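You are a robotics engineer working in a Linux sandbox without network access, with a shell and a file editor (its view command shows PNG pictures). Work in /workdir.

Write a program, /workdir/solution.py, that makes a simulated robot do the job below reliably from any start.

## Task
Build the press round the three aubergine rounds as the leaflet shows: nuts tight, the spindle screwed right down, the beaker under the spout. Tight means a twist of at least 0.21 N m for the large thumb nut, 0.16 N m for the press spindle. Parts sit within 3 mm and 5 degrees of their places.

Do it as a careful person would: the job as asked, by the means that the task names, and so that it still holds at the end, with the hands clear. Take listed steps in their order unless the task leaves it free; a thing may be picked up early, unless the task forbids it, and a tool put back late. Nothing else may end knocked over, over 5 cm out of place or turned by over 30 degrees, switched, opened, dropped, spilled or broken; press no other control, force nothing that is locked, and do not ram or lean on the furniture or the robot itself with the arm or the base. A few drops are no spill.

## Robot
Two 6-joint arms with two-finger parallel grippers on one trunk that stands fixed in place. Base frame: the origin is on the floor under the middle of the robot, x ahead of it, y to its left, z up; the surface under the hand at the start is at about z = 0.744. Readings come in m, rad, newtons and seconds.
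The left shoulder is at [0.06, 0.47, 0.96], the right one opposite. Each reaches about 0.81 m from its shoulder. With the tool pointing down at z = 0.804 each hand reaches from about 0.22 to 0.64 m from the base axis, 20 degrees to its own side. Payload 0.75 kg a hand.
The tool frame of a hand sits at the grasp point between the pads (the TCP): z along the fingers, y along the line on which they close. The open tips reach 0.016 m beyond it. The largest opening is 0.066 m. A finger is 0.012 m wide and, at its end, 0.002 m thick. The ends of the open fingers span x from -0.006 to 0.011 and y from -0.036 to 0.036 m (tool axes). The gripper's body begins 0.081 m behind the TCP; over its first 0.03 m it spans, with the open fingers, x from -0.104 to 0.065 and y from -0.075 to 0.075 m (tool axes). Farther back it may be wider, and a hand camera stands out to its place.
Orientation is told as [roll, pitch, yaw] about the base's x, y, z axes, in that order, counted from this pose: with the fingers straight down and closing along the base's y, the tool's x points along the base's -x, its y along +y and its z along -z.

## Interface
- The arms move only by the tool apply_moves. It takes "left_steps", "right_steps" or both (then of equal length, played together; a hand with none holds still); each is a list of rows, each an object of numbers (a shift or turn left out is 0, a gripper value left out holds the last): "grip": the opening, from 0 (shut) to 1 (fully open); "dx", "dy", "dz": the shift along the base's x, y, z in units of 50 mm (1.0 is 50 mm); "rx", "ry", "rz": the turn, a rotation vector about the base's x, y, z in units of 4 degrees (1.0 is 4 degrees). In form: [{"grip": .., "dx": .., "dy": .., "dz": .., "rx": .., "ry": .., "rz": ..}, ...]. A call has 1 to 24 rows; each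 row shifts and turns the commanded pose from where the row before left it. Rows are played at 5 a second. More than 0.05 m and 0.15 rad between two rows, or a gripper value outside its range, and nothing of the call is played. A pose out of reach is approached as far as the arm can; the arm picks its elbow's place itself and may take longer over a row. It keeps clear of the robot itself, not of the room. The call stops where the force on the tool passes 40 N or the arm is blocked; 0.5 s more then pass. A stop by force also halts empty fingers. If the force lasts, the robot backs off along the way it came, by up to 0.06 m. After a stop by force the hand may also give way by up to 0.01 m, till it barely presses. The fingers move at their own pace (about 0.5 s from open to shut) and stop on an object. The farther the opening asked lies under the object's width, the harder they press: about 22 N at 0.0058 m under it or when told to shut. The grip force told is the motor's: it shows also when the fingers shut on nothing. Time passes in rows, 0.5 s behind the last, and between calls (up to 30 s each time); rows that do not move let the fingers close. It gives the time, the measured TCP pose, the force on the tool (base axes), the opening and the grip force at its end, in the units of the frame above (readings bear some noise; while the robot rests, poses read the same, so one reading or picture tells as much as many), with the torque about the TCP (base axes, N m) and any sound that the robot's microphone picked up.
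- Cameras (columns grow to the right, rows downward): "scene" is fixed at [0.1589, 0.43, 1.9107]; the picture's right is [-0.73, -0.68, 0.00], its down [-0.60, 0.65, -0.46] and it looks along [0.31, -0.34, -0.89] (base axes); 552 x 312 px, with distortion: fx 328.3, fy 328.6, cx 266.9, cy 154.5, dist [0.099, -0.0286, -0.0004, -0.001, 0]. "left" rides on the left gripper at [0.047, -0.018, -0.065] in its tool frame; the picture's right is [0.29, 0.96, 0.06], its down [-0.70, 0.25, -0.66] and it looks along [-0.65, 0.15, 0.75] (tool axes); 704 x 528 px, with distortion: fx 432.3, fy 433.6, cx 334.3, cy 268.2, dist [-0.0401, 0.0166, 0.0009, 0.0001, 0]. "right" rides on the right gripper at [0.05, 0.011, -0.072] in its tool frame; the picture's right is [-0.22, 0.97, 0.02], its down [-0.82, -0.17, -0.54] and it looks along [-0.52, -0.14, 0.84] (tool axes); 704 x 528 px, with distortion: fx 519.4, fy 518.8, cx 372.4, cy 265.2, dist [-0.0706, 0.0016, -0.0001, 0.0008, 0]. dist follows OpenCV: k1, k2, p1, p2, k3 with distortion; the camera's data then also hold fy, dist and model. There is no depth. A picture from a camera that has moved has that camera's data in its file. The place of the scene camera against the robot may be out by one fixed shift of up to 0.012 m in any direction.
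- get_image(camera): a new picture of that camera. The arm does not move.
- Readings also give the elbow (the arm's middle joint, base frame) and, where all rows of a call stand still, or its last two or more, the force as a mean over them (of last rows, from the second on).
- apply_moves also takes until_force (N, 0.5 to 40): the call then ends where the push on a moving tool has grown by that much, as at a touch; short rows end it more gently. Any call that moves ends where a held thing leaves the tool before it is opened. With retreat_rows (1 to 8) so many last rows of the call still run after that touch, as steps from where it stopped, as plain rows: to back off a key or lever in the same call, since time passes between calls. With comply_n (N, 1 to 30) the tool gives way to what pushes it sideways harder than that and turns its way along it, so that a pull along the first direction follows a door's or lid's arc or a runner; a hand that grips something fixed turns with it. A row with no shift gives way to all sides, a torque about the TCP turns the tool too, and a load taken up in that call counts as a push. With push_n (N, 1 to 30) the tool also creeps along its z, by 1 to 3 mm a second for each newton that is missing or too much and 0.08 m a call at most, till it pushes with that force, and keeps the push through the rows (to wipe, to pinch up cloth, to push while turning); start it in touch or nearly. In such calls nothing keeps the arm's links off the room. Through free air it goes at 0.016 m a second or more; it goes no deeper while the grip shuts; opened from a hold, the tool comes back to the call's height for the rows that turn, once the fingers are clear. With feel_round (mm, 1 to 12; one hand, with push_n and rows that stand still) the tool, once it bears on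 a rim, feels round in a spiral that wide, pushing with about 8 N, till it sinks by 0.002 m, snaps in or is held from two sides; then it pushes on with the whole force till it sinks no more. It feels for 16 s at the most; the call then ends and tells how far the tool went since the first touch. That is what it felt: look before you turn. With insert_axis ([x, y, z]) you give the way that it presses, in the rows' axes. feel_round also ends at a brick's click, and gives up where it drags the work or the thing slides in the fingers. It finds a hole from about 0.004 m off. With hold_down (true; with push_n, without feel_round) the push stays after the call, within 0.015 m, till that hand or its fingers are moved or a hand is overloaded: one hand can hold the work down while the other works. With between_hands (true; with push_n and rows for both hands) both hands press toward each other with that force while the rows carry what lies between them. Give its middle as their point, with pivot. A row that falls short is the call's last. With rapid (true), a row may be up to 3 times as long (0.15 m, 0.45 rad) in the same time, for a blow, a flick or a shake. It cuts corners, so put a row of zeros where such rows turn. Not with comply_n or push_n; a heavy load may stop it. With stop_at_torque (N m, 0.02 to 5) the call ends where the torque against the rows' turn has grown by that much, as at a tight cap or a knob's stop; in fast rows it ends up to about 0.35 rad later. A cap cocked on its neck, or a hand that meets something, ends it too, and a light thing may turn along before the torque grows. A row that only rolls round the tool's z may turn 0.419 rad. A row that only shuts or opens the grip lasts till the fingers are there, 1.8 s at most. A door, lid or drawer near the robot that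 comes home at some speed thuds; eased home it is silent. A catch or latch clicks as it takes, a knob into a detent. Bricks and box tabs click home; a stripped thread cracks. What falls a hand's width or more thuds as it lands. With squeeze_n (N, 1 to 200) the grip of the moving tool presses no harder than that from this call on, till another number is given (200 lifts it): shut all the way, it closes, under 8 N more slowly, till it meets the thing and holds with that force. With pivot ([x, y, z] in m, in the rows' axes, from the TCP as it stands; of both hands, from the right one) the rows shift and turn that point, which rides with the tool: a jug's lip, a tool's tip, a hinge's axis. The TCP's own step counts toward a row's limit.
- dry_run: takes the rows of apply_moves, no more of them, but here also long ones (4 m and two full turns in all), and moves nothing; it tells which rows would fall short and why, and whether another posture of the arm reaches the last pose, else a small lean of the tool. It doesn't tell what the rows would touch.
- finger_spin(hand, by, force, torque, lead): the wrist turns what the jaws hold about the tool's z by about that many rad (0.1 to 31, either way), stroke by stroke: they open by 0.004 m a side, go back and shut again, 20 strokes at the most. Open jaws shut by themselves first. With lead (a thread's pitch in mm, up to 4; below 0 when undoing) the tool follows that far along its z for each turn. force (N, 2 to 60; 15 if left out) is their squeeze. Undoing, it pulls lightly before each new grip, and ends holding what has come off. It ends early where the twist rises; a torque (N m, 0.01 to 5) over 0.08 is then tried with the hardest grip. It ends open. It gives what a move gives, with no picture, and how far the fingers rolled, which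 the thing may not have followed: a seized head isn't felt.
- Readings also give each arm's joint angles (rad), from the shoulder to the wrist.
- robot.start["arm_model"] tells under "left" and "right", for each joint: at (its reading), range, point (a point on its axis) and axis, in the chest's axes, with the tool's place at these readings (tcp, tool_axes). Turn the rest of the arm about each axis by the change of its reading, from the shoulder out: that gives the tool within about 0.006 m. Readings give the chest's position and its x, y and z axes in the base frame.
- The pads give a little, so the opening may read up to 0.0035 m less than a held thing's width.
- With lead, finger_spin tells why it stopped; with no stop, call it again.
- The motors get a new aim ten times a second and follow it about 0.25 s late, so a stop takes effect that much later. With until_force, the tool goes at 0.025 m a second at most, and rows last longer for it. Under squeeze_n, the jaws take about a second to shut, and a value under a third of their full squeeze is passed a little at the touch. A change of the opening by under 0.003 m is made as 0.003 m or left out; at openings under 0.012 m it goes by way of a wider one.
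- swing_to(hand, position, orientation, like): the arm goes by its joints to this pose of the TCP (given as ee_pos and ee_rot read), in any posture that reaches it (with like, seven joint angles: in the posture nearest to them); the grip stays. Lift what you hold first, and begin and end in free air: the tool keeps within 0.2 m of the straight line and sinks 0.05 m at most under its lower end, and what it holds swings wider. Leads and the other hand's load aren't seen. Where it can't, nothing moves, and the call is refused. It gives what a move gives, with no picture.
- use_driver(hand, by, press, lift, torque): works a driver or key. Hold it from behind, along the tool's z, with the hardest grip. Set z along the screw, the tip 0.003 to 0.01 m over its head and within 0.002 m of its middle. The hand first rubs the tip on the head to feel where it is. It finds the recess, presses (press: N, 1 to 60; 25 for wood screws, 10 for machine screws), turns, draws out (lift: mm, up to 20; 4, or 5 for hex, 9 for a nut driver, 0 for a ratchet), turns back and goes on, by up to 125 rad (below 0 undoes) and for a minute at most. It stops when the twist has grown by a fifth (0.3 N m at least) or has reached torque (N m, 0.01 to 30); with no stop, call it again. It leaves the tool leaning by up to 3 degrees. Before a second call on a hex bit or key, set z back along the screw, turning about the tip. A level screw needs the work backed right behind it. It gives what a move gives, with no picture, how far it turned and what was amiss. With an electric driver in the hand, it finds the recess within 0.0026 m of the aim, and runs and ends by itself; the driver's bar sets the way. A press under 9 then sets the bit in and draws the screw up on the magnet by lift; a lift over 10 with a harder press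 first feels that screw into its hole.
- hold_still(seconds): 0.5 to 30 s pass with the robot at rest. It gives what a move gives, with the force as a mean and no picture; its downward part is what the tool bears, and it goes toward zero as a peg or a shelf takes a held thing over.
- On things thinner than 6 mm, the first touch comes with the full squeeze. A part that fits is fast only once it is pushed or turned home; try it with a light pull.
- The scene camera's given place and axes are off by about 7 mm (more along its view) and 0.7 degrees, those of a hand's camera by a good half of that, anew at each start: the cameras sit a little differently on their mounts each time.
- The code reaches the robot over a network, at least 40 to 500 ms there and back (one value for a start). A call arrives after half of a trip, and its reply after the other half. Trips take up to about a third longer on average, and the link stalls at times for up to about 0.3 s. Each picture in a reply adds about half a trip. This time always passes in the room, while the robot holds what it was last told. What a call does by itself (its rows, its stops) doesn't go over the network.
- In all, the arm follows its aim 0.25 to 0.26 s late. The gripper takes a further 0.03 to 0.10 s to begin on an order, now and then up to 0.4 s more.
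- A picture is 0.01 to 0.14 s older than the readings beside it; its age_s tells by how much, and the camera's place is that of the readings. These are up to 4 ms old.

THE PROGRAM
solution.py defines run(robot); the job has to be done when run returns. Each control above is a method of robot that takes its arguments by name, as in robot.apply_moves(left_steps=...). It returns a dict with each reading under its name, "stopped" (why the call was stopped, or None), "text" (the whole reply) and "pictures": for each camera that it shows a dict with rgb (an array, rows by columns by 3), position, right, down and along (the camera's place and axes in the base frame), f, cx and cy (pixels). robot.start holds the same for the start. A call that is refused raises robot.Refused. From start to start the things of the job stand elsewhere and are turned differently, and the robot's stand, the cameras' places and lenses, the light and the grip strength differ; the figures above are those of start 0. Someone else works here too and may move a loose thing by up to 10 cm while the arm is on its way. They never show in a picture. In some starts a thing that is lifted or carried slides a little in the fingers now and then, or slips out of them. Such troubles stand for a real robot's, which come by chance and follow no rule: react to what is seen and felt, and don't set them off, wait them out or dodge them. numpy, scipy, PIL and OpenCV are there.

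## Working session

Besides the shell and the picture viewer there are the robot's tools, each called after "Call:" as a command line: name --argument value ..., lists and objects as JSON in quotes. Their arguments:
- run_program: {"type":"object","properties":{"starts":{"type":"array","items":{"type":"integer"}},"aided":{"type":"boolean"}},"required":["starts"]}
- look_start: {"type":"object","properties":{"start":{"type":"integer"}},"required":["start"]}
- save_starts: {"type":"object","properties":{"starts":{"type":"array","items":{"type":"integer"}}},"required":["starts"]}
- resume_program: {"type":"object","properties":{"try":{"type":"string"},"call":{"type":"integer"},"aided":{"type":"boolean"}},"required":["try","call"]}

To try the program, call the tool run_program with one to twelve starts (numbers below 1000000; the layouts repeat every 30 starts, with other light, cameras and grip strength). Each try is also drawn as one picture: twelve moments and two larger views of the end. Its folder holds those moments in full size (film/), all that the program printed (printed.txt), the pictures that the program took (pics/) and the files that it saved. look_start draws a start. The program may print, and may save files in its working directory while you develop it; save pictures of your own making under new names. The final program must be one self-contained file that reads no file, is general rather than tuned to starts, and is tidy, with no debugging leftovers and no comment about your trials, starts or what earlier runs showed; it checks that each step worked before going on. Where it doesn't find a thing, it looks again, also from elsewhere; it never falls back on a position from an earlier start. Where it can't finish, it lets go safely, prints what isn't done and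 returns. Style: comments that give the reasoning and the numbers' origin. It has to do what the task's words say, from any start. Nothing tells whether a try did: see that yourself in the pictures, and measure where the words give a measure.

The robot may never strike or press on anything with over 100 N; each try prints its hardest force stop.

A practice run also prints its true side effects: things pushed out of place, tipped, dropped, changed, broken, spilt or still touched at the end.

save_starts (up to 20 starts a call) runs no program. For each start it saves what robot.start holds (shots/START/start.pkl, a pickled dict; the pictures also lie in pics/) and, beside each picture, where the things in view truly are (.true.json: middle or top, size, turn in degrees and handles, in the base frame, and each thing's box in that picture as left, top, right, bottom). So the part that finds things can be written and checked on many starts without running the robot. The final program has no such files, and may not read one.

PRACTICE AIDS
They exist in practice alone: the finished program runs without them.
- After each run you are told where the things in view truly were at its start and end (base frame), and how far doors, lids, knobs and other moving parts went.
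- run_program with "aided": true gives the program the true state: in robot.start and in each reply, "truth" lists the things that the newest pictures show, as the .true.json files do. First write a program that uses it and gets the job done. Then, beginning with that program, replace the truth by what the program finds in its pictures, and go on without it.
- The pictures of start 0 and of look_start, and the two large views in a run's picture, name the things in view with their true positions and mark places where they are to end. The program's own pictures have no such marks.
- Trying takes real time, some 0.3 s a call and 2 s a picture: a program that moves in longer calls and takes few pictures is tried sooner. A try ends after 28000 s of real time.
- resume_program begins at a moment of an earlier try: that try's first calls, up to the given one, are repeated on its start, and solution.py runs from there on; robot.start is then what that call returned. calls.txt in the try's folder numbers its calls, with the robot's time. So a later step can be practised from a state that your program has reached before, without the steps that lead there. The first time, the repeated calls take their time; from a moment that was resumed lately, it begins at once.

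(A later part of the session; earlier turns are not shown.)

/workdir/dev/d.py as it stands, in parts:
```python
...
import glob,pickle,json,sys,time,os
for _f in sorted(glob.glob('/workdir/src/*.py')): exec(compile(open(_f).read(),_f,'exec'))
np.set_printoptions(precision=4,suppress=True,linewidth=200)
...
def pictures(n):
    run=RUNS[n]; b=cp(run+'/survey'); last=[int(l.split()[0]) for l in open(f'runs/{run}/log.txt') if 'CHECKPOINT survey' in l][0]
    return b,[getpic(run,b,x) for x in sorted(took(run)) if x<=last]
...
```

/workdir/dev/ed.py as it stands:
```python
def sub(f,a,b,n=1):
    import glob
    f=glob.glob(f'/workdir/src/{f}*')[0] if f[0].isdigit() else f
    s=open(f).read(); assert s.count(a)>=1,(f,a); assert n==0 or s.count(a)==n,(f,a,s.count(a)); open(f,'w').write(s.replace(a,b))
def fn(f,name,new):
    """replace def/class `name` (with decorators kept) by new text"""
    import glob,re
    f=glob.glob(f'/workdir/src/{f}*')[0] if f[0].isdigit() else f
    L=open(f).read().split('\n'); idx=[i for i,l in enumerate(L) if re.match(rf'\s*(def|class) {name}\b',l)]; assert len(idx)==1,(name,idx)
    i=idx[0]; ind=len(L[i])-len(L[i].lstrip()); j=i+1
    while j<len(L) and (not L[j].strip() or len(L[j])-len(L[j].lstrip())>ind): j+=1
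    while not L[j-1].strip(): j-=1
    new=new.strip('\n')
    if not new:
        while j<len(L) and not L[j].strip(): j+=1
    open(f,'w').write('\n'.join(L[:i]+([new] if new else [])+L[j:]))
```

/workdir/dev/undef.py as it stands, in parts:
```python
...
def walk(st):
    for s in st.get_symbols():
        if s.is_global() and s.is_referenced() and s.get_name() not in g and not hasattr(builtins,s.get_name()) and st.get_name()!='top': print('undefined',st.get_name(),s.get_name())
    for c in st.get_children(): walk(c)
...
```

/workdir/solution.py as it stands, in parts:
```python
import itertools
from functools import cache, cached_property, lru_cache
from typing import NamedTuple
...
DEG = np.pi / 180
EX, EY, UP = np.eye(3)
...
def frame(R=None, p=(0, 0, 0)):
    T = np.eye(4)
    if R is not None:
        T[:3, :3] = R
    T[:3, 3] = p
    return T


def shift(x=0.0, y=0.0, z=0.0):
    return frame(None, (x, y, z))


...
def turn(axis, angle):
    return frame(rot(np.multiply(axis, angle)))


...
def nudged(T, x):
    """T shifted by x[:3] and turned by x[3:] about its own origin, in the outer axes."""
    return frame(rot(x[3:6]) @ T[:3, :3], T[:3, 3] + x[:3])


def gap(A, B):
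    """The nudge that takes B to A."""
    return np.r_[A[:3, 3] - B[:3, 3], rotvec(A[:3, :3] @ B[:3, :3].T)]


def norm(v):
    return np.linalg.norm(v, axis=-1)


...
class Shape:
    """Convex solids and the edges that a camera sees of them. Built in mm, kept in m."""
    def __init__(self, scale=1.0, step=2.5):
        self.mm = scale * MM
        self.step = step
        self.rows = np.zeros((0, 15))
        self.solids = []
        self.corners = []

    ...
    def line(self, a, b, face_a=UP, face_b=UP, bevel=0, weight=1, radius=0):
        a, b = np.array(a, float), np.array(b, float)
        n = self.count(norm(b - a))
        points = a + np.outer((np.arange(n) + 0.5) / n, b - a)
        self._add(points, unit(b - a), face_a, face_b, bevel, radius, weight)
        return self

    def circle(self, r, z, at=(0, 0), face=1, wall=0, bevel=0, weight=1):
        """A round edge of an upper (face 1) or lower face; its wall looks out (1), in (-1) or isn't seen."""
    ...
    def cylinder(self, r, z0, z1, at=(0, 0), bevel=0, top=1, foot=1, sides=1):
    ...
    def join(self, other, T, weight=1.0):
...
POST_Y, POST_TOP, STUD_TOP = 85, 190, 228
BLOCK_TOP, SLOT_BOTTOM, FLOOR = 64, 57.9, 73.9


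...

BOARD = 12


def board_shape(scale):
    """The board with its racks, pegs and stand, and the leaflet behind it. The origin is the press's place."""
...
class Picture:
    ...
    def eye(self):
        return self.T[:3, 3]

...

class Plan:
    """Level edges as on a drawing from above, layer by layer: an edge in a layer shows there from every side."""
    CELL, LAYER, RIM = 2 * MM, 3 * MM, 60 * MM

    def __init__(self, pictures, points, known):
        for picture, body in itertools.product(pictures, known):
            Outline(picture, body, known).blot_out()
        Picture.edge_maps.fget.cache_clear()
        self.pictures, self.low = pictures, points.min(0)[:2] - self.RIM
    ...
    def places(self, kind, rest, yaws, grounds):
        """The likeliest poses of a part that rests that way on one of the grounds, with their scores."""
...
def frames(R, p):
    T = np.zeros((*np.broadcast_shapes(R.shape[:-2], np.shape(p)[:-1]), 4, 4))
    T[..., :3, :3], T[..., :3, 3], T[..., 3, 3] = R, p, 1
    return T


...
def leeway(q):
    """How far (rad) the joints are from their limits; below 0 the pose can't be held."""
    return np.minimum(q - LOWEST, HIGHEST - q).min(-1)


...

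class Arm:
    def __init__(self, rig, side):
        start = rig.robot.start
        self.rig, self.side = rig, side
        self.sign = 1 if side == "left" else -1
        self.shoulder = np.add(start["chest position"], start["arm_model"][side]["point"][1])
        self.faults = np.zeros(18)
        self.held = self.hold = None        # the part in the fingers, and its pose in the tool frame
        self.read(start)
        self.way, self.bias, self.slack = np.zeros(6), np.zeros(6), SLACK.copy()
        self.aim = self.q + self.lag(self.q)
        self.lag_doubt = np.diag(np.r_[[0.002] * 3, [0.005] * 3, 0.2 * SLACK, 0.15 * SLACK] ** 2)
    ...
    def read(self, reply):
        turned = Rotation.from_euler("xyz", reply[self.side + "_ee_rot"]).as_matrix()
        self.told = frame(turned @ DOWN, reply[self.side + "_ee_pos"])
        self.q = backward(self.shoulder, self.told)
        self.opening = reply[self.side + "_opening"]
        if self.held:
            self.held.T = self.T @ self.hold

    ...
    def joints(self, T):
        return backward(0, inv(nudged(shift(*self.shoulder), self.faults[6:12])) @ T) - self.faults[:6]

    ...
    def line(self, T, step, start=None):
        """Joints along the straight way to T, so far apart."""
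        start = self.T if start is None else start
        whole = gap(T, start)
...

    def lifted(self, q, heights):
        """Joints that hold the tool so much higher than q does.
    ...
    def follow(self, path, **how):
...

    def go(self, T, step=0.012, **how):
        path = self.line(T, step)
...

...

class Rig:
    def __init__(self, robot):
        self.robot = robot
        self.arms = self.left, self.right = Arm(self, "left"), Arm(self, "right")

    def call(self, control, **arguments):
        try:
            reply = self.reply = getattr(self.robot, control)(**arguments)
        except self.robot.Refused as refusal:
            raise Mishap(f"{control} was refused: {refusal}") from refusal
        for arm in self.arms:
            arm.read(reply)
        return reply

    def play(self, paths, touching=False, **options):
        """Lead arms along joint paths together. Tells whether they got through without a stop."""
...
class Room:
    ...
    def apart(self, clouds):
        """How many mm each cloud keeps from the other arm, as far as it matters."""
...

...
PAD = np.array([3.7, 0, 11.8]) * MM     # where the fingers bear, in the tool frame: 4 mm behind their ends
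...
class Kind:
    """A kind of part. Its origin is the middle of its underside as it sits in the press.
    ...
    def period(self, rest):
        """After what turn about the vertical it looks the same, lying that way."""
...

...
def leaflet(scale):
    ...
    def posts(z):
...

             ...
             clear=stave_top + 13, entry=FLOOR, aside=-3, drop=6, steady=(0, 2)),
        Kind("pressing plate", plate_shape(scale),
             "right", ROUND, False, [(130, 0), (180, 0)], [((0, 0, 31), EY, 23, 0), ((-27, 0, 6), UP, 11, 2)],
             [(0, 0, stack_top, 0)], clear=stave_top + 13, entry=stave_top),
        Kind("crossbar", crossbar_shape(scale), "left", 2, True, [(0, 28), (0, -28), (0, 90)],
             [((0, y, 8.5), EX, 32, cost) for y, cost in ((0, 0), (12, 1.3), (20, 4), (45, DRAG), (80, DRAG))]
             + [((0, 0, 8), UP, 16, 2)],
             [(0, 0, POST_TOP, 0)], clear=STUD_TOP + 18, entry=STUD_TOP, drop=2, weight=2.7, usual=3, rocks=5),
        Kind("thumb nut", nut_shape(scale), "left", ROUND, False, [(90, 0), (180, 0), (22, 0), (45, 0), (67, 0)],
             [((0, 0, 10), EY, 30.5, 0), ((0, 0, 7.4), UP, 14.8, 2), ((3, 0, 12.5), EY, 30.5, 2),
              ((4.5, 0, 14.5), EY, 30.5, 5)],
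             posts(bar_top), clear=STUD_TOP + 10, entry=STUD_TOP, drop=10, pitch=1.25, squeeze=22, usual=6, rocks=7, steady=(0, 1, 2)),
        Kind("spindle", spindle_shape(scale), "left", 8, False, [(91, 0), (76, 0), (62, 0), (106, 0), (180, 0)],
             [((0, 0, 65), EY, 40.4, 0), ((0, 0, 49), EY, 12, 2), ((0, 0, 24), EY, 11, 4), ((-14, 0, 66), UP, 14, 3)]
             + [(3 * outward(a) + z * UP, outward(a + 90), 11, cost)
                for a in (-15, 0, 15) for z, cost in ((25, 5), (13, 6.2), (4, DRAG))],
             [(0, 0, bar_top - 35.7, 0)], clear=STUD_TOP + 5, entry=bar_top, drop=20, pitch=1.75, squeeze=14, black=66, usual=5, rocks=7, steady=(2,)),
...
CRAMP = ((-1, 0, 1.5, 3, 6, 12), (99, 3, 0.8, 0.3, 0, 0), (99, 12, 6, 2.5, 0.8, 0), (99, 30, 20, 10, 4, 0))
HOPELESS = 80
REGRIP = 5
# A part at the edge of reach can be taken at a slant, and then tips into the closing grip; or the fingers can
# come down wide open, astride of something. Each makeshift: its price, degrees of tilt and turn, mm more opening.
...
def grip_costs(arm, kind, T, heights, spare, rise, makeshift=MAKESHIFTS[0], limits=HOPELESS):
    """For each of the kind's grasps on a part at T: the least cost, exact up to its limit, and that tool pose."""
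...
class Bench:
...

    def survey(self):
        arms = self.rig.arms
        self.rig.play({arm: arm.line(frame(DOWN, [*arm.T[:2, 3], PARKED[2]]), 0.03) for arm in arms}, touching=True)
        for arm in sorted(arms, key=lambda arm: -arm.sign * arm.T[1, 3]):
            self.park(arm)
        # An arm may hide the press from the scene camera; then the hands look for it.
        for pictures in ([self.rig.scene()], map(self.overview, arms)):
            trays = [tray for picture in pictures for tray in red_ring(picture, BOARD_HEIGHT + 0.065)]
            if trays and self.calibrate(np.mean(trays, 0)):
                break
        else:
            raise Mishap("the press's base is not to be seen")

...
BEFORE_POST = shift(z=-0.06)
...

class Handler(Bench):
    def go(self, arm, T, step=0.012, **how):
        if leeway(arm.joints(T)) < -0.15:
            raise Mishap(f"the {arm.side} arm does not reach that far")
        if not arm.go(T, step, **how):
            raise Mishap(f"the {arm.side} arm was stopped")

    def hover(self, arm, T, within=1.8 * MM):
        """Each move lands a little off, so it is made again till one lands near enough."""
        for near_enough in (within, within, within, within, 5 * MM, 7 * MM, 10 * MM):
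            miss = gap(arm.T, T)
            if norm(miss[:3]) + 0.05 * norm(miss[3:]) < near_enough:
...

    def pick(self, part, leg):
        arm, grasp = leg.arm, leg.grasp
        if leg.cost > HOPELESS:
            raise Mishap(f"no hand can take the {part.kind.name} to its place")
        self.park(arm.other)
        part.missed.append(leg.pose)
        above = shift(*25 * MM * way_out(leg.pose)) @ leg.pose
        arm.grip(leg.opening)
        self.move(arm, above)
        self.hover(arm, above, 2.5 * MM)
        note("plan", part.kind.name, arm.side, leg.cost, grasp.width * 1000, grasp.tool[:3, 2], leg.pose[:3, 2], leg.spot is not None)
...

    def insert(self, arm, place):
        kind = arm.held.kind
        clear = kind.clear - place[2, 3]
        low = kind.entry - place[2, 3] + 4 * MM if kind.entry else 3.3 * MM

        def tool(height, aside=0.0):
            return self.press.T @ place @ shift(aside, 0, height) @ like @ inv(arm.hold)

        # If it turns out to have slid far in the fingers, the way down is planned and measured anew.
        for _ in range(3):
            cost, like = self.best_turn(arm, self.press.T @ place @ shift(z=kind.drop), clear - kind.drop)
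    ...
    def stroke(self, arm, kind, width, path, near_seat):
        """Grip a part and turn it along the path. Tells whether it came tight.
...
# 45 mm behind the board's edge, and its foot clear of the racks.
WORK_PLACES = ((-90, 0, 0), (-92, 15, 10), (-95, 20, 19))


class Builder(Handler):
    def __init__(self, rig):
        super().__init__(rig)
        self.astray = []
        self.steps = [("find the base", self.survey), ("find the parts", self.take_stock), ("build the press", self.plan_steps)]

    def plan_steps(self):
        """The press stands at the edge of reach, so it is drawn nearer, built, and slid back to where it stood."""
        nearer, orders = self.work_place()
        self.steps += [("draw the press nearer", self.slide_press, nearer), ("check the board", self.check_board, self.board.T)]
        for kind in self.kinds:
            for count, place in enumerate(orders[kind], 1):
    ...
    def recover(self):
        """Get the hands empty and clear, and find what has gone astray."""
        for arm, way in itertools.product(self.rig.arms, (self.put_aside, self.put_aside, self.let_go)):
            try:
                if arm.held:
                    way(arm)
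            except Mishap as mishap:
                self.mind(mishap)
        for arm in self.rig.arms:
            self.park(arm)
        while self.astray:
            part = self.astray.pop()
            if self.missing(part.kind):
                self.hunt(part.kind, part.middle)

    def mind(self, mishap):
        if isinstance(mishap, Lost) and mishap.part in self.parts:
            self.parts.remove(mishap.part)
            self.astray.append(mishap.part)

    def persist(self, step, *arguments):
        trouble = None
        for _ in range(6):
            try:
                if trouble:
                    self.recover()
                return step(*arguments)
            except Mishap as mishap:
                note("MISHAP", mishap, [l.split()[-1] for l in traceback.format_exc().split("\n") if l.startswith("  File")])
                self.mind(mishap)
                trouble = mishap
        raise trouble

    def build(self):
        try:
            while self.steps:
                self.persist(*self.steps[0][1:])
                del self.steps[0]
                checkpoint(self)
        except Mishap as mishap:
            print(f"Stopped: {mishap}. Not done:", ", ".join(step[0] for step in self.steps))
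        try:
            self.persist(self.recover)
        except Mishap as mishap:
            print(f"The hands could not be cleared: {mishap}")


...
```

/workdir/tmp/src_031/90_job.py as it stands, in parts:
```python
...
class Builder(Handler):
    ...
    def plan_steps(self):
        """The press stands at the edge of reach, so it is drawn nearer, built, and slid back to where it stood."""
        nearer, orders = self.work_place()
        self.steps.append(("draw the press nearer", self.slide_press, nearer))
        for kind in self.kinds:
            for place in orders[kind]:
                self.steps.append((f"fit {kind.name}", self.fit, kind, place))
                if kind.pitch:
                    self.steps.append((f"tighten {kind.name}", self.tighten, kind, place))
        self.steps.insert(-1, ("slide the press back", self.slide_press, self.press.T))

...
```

```bash
cd /workdir; cat src/30_vision.py; cat dev/undef.py
```

```text
# ---------------------------------------------------------------- pictures

WAYS = 8                    # edges are sorted into so many directions
SPREADS = (7, 3, 1)         # px by which an edge may miss, from the rough search to the fine one
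UNSEEN = 0.2                # what an edge scores where the camera can't tell


def doubled_slopes(image):
    """The squared slope with its angle doubled, so that the colours add up whichever side is the brighter."""
    gx, gy = (cv2.Sobel(image, -1, *order, scale=1 / 8) for order in ((1, 0), (0, 1)))
    parts = [cv2.transform(part, np.ones((1, 3), np.float32)) for part in (gx * gx - gy * gy, 2 * gx * gy)]
    return cv2.GaussianBlur(cv2.merge(parts), (0, 0), 0.7)


class Picture:
    """A picture with the lens's distortion taken out, and the camera's pose T."""

    def __init__(self, data):
        rgb = np.asarray(data["rgb"], np.uint8)
        self.K = np.array([[data["f"], 0, data["cx"]], [0, data.get("fy", data["f"]), data["cy"]], [0, 0, 1]])
        lens = np.array(data.get("dist", np.zeros(5)), float)
        maps = cv2.initUndistortRectifyMap(self.K, lens, None, self.K, rgb.shape[1::-1], cv2.CV_32FC1)
        self.rgb = cv2.remap(rgb, *maps, cv2.INTER_CUBIC, borderMode=cv2.BORDER_REPLICATE)
        u, _, vt = np.linalg.svd(np.c_[data["right"], data["down"], data["along"]])
        self.T = frame(u @ vt, data["position"])
        self.screens = []       # what stood in the way when it was taken, and has moved since
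        self.cover(Shape(), self.T)

    @property
    def eye(self):
        return self.T[:3, 3]

    def pixels(self, points):
        Q = (points - self.eye) @ self.T[:3, :3]
        return Q[..., :2] / np.maximum(Q[..., 2:], 1 * MM) * self.K.diagonal()[:2] + self.K[:2, 2]

    def pixel_rates(self, points, origin):
        """How the points' pixels move as they are nudged about origin: n x 6 x 2."""
        moves = np.concatenate([np.broadcast_to(np.eye(3), (len(points), 3, 3)),
                                np.cross(np.eye(3), (points - origin)[:, None])], 1)
        return (self.pixels(points[:, None] + 1e-6 * moves) - self.pixels(points)[:, None]) / 1e-6

    def cells(self, pixels):
        rows, columns = self.free.shape
        return (np.clip(pixels[..., 1] + 0.5, 0, rows - 1).astype(np.int32),
                np.clip(pixels[..., 0] + 0.5, 0, columns - 1).astype(np.int32))

    def shows(self, points):
        return self.free[self.cells(self.pixels(points))] > 0

    def cover(self, shape, T):
        """Mark the picture's rim, and what the shape hides, as unusable."""
        self.free = np.pad(np.ones(np.subtract(self.rgb.shape[:2], 6), np.uint8), 3)
        for corners in shape.corners:
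            P = put(T, corners)
            P = np.concatenate([P + (P[:, None] - P) * k for k in np.linspace(0, 0.5, 6)]).reshape(-1, 3)
            hull = cv2.convexHull(np.clip(self.pixels(P), -9000, 9000).astype(np.int32))
            cv2.fillConvexPoly(self.free, hull, 0)
            cv2.polylines(self.free, [hull], True, 0, 9)

    @property
    @lru_cache(13)
    def smooth(self):
        return cv2.GaussianBlur(self.rgb.astype(np.float32), (0, 0), 0.7)

    @property
    @lru_cache(1)
    def slopes(self):
        """Size and direction of the colour's change at each pixel."""
        a, b = cv2.split(doubled_slopes(self.smooth))
        return np.sqrt(np.hypot(a, b)), np.arctan2(b, a) / 2

    @cached_property
    def grain(self):
        """The slope that noise alone gives: most of a picture is plain."""
        return max(0.5, float(np.percentile(self.slopes[0][::4, ::4], 40)))

    @cached_property
    def light(self):
        return float(np.median(self.rgb.max(2)[self.free > 0]))

    @property
    @lru_cache(13)
    def edge_maps(self):
        """For each spread and direction: how clear an edge there is near each pixel, of 255."""
        size, angle = self.slopes
        y, x = np.indices(size.shape, np.float32)
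        clear = 255 * self.free * size ** 2 / (size ** 2 + (3.5 * self.grain) ** 2)
        for way in (1, -1):
            clear *= size >= cv2.remap(size, x + way * np.cos(angle), y + way * np.sin(angle), cv2.INTER_LINEAR)
        at = clear > 40
        thin = np.zeros((WAYS, *size.shape), np.uint8)
        for k in range(WAYS):
            thin[k][at] = clear[at] * np.clip(2 - 1.7 * abs(wrap(angle[at] * WAYS / np.pi - k, WAYS)), 0, 1)
        maps = []
        for spread in SPREADS:
            disc = cv2.getStructuringElement(cv2.MORPH_ELLIPSE, (2 * spread + 1,) * 2)
            wide = np.array([cv2.GaussianBlur(cv2.dilate(m, disc), (0, 0), 0.2 + 0.45 * spread) for m in thin])
            # In clutter, edges run every way and prove little.
            clutter = (wide.sum(0, np.uint16) // (2 * WAYS)).astype(np.uint8)
            wide = np.where(self.free, wide - np.minimum(wide, clutter), np.uint8(255 * UNSEEN))
            maps.append(wide[:, ::2, ::2].copy() if spread > 1 else wide)
        return maps

    def nearest_edges(self, pixels, normals, reach):
        """For each pixel: how far along its normal the likeliest edge lies, and how clear it is."""
        steps = np.arange(-reach - 2, reach + 3)
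        line = (pixels[:, None] + normals[:, None] * steps[:, None]).astype(np.float32)
        along = np.float32(normals[:, None, ::-1] * [1, -1])
        colours = sum(cv2.remap(self.smooth, line + along * k, None, cv2.INTER_LINEAR) for k in (-2, 0, 2)) / 3
        slope = norm(colours[:, 2:] - colours[:, :-2]) / 2 / self.grain
        slope *= cv2.remap(self.free, line[:, 1:-1], None, cv2.INTER_NEAREST)
        a, b, c = slope[:, :-2], slope[:, 1:-1], slope[:, 2:]
        offsets = steps[2:-2] + np.clip((a - c) / (2 * a - 4 * b + 2 * c - 1e-6), -0.5, 0.5)
        clear = ((b > a) & (b >= c) & (a * c > 0) & (b > 2)) * b / (b + 6)
        best = np.arange(len(pixels)), (clear * np.exp(-(offsets / reach) ** 2)).argmax(1)
        return offsets[best], clear[best]


class Outline:
    """The edges of a body that a picture should show, if the body is where it is thought to be."""

    def __init__(self, picture, body, others=()):
        eye = put(inv(body.T), picture.eye)
        P, T, weight = body.shape.edges(eye)
        points = put(body.T, P)
        seen = np.flatnonzero((weight > 0) & picture.shows(points))
        lifted = P[seen] + unit(eye - P[seen]) * 2 * body.shape.rows[seen, 12:13]
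        seen = seen[~body.shape.hides(lifted, eye, -0.8 * MM)]
        for other in (*others, *picture.screens):
            if other is not body and len(seen):
                there = inv(other.T)
                seen = seen[~other.shape.hides(put(there, points[seen]), put(there, picture.eye), 0.3 * MM)]
        self.picture = picture
        self.points, self.weight = points[seen], weight[seen]
        self.share = self.weight.sum() / (weight.sum() + 1e-9)
        self.pixels = picture.pixels(self.points)
        self.along = picture.pixels(self.points + T[seen] @ body.T[:3, :3].T * body.shape.step * MM) - self.pixels
        self.normals = unit(self.along)[:, ::-1] * [1, -1]
        # Points that crowd within a few pixels tell the same thing.
        self.weight = self.weight * np.minimum(norm(self.along) / 4, 1)
        self.ways = np.round(heading(self.normals.T) * WAYS / np.pi).astype(int) % WAYS

    def clearness(self, pixels, level):
        rows, columns = (index >> int(SPREADS[level] > 1) for index in self.picture.cells(pixels))
        return self.picture.edge_maps[level][self.ways, rows, columns]

    def scores(self, pixels, level):
        return self.clearness(pixels, level) @ np.float32(self.weight) / 255

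    def blot_out(self):
        """Have the picture ignore these edges, so that they aren't taken for another thing's."""
        strokes = np.stack([self.pixels - self.along, self.pixels + self.along], 1)
        cv2.polylines(self.picture.free, np.round(strokes).astype(np.int32), False, 0, 5)

    def thin_out(self, most):
        keep = slice(None, None, len(self.points) // most + 1)
        self.points, self.weight = self.points[keep], self.weight[keep] * keep.step
        self.pixels, self.normals, self.ways = self.pixels[keep], self.normals[keep], self.ways[keep]
        return self


def doubt(shifts, turns, axes=np.eye(3), lever=(0, 0, 0)):
    """A root of a pose's covariance, from mm and degrees; lever leads from the point it turns about to its origin."""
    sizes = np.r_[np.broadcast_to(shifts, 3) * MM, np.broadcast_to(turns, 3) * DEG]
    root = np.kron(np.eye(2), axes[:3, :3]) * sizes
    root[:3, 3:] = np.cross(root[3:, 3:].T, lever).T
    return root


def either(a, b):
    """The doubt that two doubts add up to."""
    return np.linalg.cholesky(a @ a.T + b @ b.T)


def crosswise(ways, weights):
    """Edges, given by their doubled directions, in two groups: along their main direction, and across it.

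    Both have to show, or any straight line would pass for a long part.
    """
    along = (ways * np.conj((ways * weights).sum())).real > 0
    return along, ~along


def agreement(pictures, body, others=()):
    """How well the pictures show the body's edges (0 to 1), and from how many points that is judged."""
    sums, counts = np.zeros((2, 2))
    for picture in pictures:
        outline = Outline(picture, body, others)
        groups = np.array(crosswise(np.exp(2j * heading(outline.normals.T)), outline.weight)) * outline.weight
        sums += groups @ outline.clearness(outline.pixels, -1) / 255
        counts += groups.sum(1)
    return np.sqrt(np.prod((sums + 1.5 * UNSEEN) / (counts + 2))), counts.sum()


def search(pictures, body, spread, others=(), tries=1500):
    """Move the body to the pose within its doubt whose edges show best: many tries, of which the best breed."""
    outlines = [Outline(picture, body, others).thin_out(260) for picture in pictures]
    count = sum(o.weight.sum() for o in outlines)
    if count < 5:
        return
    rates = [np.einsum("nkp,kj->jnp", o.picture.pixel_rates(o.points, body.T[:3, 3]), spread).reshape(6, -1)
             for o in outlines]
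    stacked = np.hstack(rates)
    moved = 2 * stacked @ stacked.T / stacked.shape[1]
    random = np.random.default_rng(0)
    x = random.normal(size=(tries, 6))
    for level, px in ((0, 4), (0, 3), (1, 2), (1, 1.3), (1, 0.8), (2, 0.5), (2, 0.3)):
        score = sum(o.scores(np.float32(x @ J).reshape(len(x), -1, 2) + np.float32(o.pixels), level)
                    for o, J in zip(outlines, rates)) / count
        best = x[np.argsort(0.004 * (x * x).sum(1) - score)[:tries // 40]]
        step = np.linalg.cholesky(np.linalg.inv(3 * moved / px ** 2 + 6 * np.eye(6)))
        x = np.r_[best, np.repeat(best, 12, 0) + random.normal(size=(12 * len(best), 6)) @ step.T]
    body.T = nudged(body.T, spread @ best[0])


def refine(pictures, bodies, priors, others=(), reaches=(5, 4, 3, 2, 2)):
    """Fit edges by least squares. priors maps each picture or body that may move to (pose, doubt).

    Returns the information that the pictures gave, six rows for each of them.
    """
    slot = {mover: slice(6 * i, 6 * i + 6) for i, mover in enumerate(priors)}
    size = 6 * len(slot)
    for reach in reaches:
        J, offsets, weights = np.zeros((0, size)), np.zeros(0), np.zeros(0)
        for picture, body in itertools.product(pictures, bodies):
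            outline = Outline(picture, body, [*bodies, *others])
            if len(outline.points):
                offset, clear = picture.nearest_edges(outline.pixels, outline.normals, reach)
                rows = np.zeros((len(offset), size))
                for mover, sign in ((body, 1), (picture, -1)):
                    if mover in slot:
                        rates = picture.pixel_rates(outline.points, mover.T[:3, 3])
                        rows[:, slot[mover]] = sign * np.einsum("nkp,np->nk", rates, outline.normals)
                J, offsets, weights = np.r_[J, rows], np.r_[offsets, offset], np.r_[weights, clear * outline.weight]
        stiff, pull = np.zeros((size, size)), np.zeros(size)
        for mover, (T, spread) in priors.items():
            at = slot[mover]
            stiff[at, at] = np.linalg.inv(spread @ spread.T)
            pull[at] = stiff[at, at] @ gap(T, mover.T)
        x = np.zeros(size)
        for tolerance in (0.6 * reach, 0.45 * reach, 0.45 * reach):
            trust = weights / (1 + ((offsets - J @ x) / tolerance) ** 2) ** 2
            information = J.T @ (J * trust[:, None])
            x = np.linalg.solve(information + stiff, J.T @ (trust * offsets) + pull)
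        for mover in priors:
            mover.T = nudged(mover.T, x[slot[mover]])
    return information


def match(pictures, body, spread, others=(), tries=1500):
    """Find the body's pose within its doubt. Tells how well it then shows."""
    before = body.T
    search(pictures, body, spread, others, tries)
    refine(pictures, [body], {body: (before, spread)}, others, (3, 3, 2, 2))
    return agreement(pictures, body, others)[0]
import sys,builtins,os,symtable
src=open('solution.py').read(); g={}; os.chdir('tmp')
exec(compile(src,'s','exec'),g)
def walk(st):
    for s in st.get_symbols():
        if s.is_global() and s.is_referenced() and s.get_name() not in g and not hasattr(builtins,s.get_name()) and st.get_name()!='top': print('undefined',st.get_name(),s.get_name())
    for c in st.get_children(): walk(c)
walk(symtable.symtable(src,'s','exec'))
```

```bash
cd /workdir; cat > final.py <<'EOF'
# builds the clean solution.py from src/: drops the logging calls
import ast,glob,re,collections
src='\n\n\n'.join(open(f).read().strip('\n') for f in sorted(glob.glob('src/*.py')))+'\n'
L=src.split('\n'); drop=set()
for n in ast.walk(ast.parse(src)):
    if isinstance(n,ast.Expr) and isinstance(n.value,ast.Call) and getattr(n.value.func,'id','') in('note','trace','checkpoint'): drop|=set(range(n.lineno-1,n.end_lineno))
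out='\n'.join(l for i,l in enumerate(L) if i not in drop).replace('reply = self.reply = ','reply = ')
tree=ast.parse(out); open('solution.py','w').write(out)
for i,l in enumerate(out.split('\n'),1):
    if len(l)>120: print('LONG',i,l.strip())
words=collections.Counter(re.findall(r'\w+',out))
for n in ast.walk(tree):
    if isinstance(n,(ast.FunctionDef,ast.ClassDef)) and words[n.name]<2: print('unused def',n.name)
    if isinstance(n,ast.FunctionDef):
        st={x.id for x in ast.walk(n) if isinstance(x,ast.Name) and isinstance(x.ctx,ast.Store)}|{a.arg for a in n.args.args}
        ld={x.id for x in ast.walk(n) if isinstance(x,ast.Name) and isinstance(x.ctx,ast.Load)}
        for v in st-ld-{'_','self'}: print('unused var',n.name,v)
A=[x for x in ast.walk(tree) if isinstance(x,ast.Attribute)]; N=[x for x in ast.walk(tree) if isinstance(x,ast.Name)]
used={x.attr for x in A if isinstance(x.ctx,ast.Load)}|{x.id for x in N if isinstance(x.ctx,ast.Load)}
print('never read:',({x.attr for x in A}|{x.id for x in N}|{n.name for n in ast.walk(tree) if isinstance(n,ast.FunctionDef)})-used)
print(len(out.split('\n')),'lines')
EOF
python final.py; python dev/undef.py
```

```text
LONG 47 return np.asarray(points, float) @ T[..., :3, :3].swapaxes(-1, -2) + (T[:3, 3] if T.ndim == 2 else T[:, None, :3, 3])
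LONG 312 return Shape(scale, 2).cylinder(22.2, 0, 37.4, bevel=1, foot=0).circle(21.6, 2.4, face=-1, wall=1).circle(18.8, 37.4)
LONG 672 return [(best[i, j], shift(*self.low + self.CELL * np.array([i, j])) @ poses[which[i, j]] @ rest) for i, j in peaks]
LONG 679 found += self.places(kind, rest, first + np.arange(0, min(kind.period(rest), np.pi) + 1e-9, step), grounds)
LONG 684 """Where a picture shows the press's tray, a red ring round a grey floor, at about that height: one point or none."""
LONG 1212 path = np.r_[[q], arm.lifted(q, far) if upward else arm.joints(frames(T[:3, :3], T[:3, 3] + np.outer(far, way)))]
LONG 1302 DRAG = 99                               # marks a pinch that can only drag: the pads hold a mere 0.07 N m about their line
LONG 1422 posts(bar_top), clear=STUD_TOP + 10, entry=STUD_TOP, drop=10, pitch=1.25, squeeze=22, usual=6, rocks=7, steady=(0, 1, 2)),
LONG 1427 [(0, 0, bar_top - 35.7, 0)], clear=STUD_TOP + 5, entry=bar_top, drop=20, pitch=1.75, squeeze=14, black=66, usual=5, rocks=7, steady=(2,)),
LONG 1537 if len(legs) < 2 or (makeshift[0] + rest.min() + 1 < least and norm(part.middle - arm.shoulder) < 0.8 + kind.radius):
LONG 1549 onward = np.array([own if goal is None else own + grip_costs(arm, kind, goal, heights, 2.5, rise)[0] for arm in arms])
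LONG 2034 swung = [arm.T @ shift(*PAD) @ turn(EY, angle * DEG) @ shift(*-PAD) @ arm.hold for angle in range(-100, 101, 25)]
LONG 2060 arm.follow([arm.q, *itertools.takewhile(lambda q: leeway(q) > -0.1, arm.line(shift(z=-max(free, 0)) @ arm.T, 0.008))],
LONG 2186 ends = [T @ nudged(np.eye(4), share * gap(BEFORE_POST, np.eye(4))) for T in on_the_way[::8] for share in (0, 0.5, 1)]
LONG 2221 through = self.rig.play({arm: list(arm.joints(np.linspace(frame(T[:3, :3], arm.T[:3, 3]), T, count)[1:]))
LONG 2250 self.steps = [("find the base", self.survey), ("find the parts", self.take_stock), ("build the press", self.plan_steps)]
LONG 2255 self.steps += [("draw the press nearer", self.slide_press, nearer), ("check the board", self.check_board, self.board.T)]
never read: {'_', 'run'}
2448 lines
```

```bash
cd /workdir; cat > tmp/e.py <<'EOF'
exec(open('dev/ed.py').read())
sub('10','import itertools\n','''"""Build the press round the three aubergine rounds, in the leaflet's order.

The arms are soft and their readings are degrees off, while the fits leave about a millimetre. So everything is
done by sight: each thing has a model, whose edges are fitted to the hand cameras' pictures.

1. Pictures of the press's base calibrate both arms and give the kit's scale. Then the loose parts are found.
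2. The base stands at the edge of reach, so both hands slide it nearer.
3. Each part is looked at, taken, measured in the fingers by the other hand's camera, dabbed into its fit, and
   checked. Nuts and spindle are turned till they prise the fingers apart.
4. The press is slid back to where it stood, and the beaker is set under its spout.

A step that goes wrong raises a Mishap: the hands are emptied, what has gone astray is found, and it is done anew.

Poses are 4 x 4 matrices in the base frame, lengths are in m and angles in rad, unless it says otherwise.
"""
import itertools
''')
sub('10','''    return np.asarray(points, float) @ T[..., :3, :3].swapaxes(-1, -2) + (T[:3, 3] if T.ndim == 2 else T[:, None, :3, 3])''',
'''    """The points as moved by a pose, or by each of several."""
    origin = T[:3, 3] if T.ndim == 2 else T[:, None, :3, 3]
    return np.asarray(points, float) @ T[..., :3, :3].swapaxes(-1, -2) + origin''')
sub('10','        self.rows = np.zeros((0, 15))\n        self.solids = []\n','        self.rows = np.zeros((0, 15))       # edge points: place, tangent, both faces\' normals, bevel, radius, weight\n        self.solids = []                    # for each its planes: normal and offset\n')
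sub('20','''    return Shape(scale, 2).cylinder(22.2, 0, 37.4, bevel=1, foot=0).circle(21.6, 2.4, face=-1, wall=1).circle(18.8, 37.4)''',
'''    shape = Shape(scale, 2).cylinder(22.2, 0, 37.4, bevel=1, foot=0)
    return shape.circle(21.6, 2.4, face=-1, wall=1).circle(18.8, 37.4)''')
sub('20','BOARD = 12\n\n\n','')
sub('20','BLOCK_TOP, SLOT_BOTTOM, FLOOR = 64, 57.9, 73.9\n','BLOCK_TOP, SLOT_BOTTOM, FLOOR = 64, 57.9, 73.9      # what the sleeves, the staves and the rounds stand on\nBOARD = 12                                          # its thickness\n')
sub('35','class Plan:','# ---------------------------------------------------------------- finding things anywhere\n\nclass Plan:')
sub('35','''        return [(best[i, j], shift(*self.low + self.CELL * np.array([i, j])) @ poses[which[i, j]] @ rest) for i, j in peaks]''',
'''        return [(best[i, j], shift(*self.low + self.CELL * np.array([i, j])) @ poses[which[i, j]] @ rest)
                for i, j in peaks]''')
sub('35','''                found += self.places(kind, rest, first + np.arange(0, min(kind.period(rest), np.pi) + 1e-9, step), grounds)''',
'''                yaws = first + np.arange(0, min(kind.period(rest), np.pi) + 1e-9, step)
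                found += self.places(kind, rest, yaws, grounds)''')
sub('35','''Where a picture shows the press's tray, a red ring round a grey floor, at about that height: one point or none.''','''Where the press's tray, a red ring round a grey floor, shows at about that height: one point or none.''')
sub('60','''            path = np.r_[[q], arm.lifted(q, far) if upward else arm.joints(frames(T[:3, :3], T[:3, 3] + np.outer(far, way)))]
''','''            path = arm.lifted(q, far) if upward else arm.joints(frames(T[:3, :3], T[:3, 3] + np.outer(far, way)))
            path = np.r_[[q], path]
''')
sub('62','# marks a pinch that can only drag: the pads hold a mere 0.07 N m about their line','# marks a pinch that can only drag: the pads hold just 0.07 N m about their line')
sub('62','''             posts(bar_top), clear=STUD_TOP + 10, entry=STUD_TOP, drop=10, pitch=1.25, squeeze=22, usual=6, rocks=7, steady=(0, 1, 2)),''',
'''             posts(bar_top), clear=STUD_TOP + 10, entry=STUD_TOP, drop=10, pitch=1.25, squeeze=22,
             usual=6, rocks=7, steady=(0, 1, 2)),''')
sub('62','''drop=20, pitch=1.75, squeeze=14, black=66, usual=5, rocks=7, steady=(2,)),''','''drop=20, pitch=1.75, squeeze=14,
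             black=66, usual=5, rocks=7, steady=(2,)),''')
sub('62','''        Kind("thumb nut",''','''        # The threads are M8 and M12. Their squeezes set how tight they get: see Handler.stroke.
        Kind("thumb nut",''')
sub('65','''            if len(legs) < 2 or (makeshift[0] + rest.min() + 1 < least and norm(part.middle - arm.shoulder) < 0.8 + kind.radius):
''','''            in_reach = norm(part.middle - arm.shoulder) < 0.8 + kind.radius
            if len(legs) < 2 or (in_reach and makeshift[0] + rest.min() + 1 < least):
''')
sub('65','''    onward = np.array([own if goal is None else own + grip_costs(arm, kind, goal, heights, 2.5, rise)[0] for arm in arms])''',
'''    onward = np.array([own if goal is None else own + grip_costs(arm, kind, goal, heights, 2.5, rise)[0]
                       for arm in arms])''')
sub('65','HOPELESS = 80\nREGRIP = 5\n','HOPELESS = 80       # a collision or a pose out of reach costs 99\nREGRIP = 5          # the price of setting a part down to take it anew\n')
sub('80','''        swung = [arm.T @ shift(*PAD) @ turn(EY, angle * DEG) @ shift(*-PAD) @ arm.hold for angle in range(-100, 101, 25)]''',
'''        swung = [arm.T @ shift(*PAD) @ turn(EY, a * DEG) @ shift(*-PAD) @ arm.hold for a in range(-100, 101, 25)]''')
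sub('80','''        arm.follow([arm.q, *itertools.takewhile(lambda q: leeway(q) > -0.1, arm.line(shift(z=-max(free, 0)) @ arm.T, 0.008))],
                   touching=True)''','''        down = arm.line(shift(z=-max(free, 0)) @ arm.T, 0.008)
        arm.follow([arm.q, *itertools.takewhile(lambda q: leeway(q) > -0.1, down)], touching=True)''')
sub('80','''        ends = [T @ nudged(np.eye(4), share * gap(BEFORE_POST, np.eye(4))) for T in on_the_way[::8] for share in (0, 0.5, 1)]''',
'''        ends = [T @ shift(*share * BEFORE_POST[:3, 3]) for T in on_the_way[::8] for share in (0, 0.5, 1)]''')
sub('80','''                through = self.rig.play({arm: list(arm.joints(np.linspace(frame(T[:3, :3], arm.T[:3, 3]), T, count)[1:]))
                                         for arm, T in zip(holds, aims)}, touching=True)''','''                paths = {arm: list(arm.joints(np.linspace(frame(T[:3, :3], arm.T[:3, 3]), T, count)[1:]))
                         for arm, T in zip(holds, aims)}
                through = self.rig.play(paths, touching=True)''')
sub('80','class Handler(Bench):\n','class Handler(Bench):\n    """Takes, carries, fits and screws single parts, and slides the press."""\n\n')
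sub('80','''    def pick(self, part, leg):
''','''    def pick(self, part, leg):
        """Grip the part and lift it; with a pinch that can only drag, draw it nearer and let go."""
''')
sub('80','''    def insert(self, arm, place):
''','''    def insert(self, arm, place):
        """Bring the held part into its place in the press, and let go of it."""
''')
sub('70','''    def survey(self):
''','''    def survey(self):
        """Find the press's base, and calibrate the arms on it."""
''')
sub('50','class Arm:\n','class Arm:\n    """One arm. q are its joints as read; T is where the tool truly is, given the arm\'s faults."""\n\n')
sub('50','class Rig:\n','class Rig:\n    """Both arms, and the calls to the robot."""\n\n')
sub('90','class Builder(Handler):\n','class Builder(Handler):\n    """Works through the steps, checks each, and mends what goes wrong."""\n\n')
sub('90','''        self.steps = [("find the base", self.survey), ("find the parts", self.take_stock), ("build the press", self.plan_steps)]''',
'''        self.steps = [("find the base", self.survey), ("find the parts", self.take_stock),
                      ("build the press", self.plan_steps)]''')
sub('90','''        self.steps += [("draw the press nearer", self.slide_press, nearer), ("check the board", self.check_board, self.board.T)]''',
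'''        self.steps.append(("draw the press nearer", self.slide_press, nearer))
        self.steps.append(("check the board", self.check_board, self.board.T))''')
sub('90','''(-95, 20, 19))
''','''(-95, 20, 19))
# Pictures that show too little make a fit's arithmetic fail; new ones mend that like any mishap.
SETBACKS = Mishap, ValueError, IndexError
''')
sub('90','except Mishap as mishap:','except SETBACKS as mishap:',0)
sub('90','''    def persist(self, step, *arguments):
''','''    def persist(self, step, *arguments):
        """Do a step; after a setback, clear up and begin it again."""
''')
sub('90','''    def mind(self, mishap):
''','''    def mind(self, mishap):
        """If a part was lost, forget its place and remember to look for it."""
''')
EOF
python tmp/e.py; python final.py; python dev/undef.py; grep -nE '"""|#' solution.py | grep -iE '\b(run|trial|start|earlier|practice|seen in)\b' | cut -c1-170; grep -nE 'open\(|print\(|truth' solution.py; cp solution.py tmp/final_045.py
```

```text
never read: {'run', '_'}
2492 lines
460:            # In clutter, edges run every way and prove little.
2483:            print(f"Stopped: {mishap}. Not done:", ", ".join(step[0] for step in self.steps))
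2487:            print(f"The hands could not be cleared: {mishap}")
```

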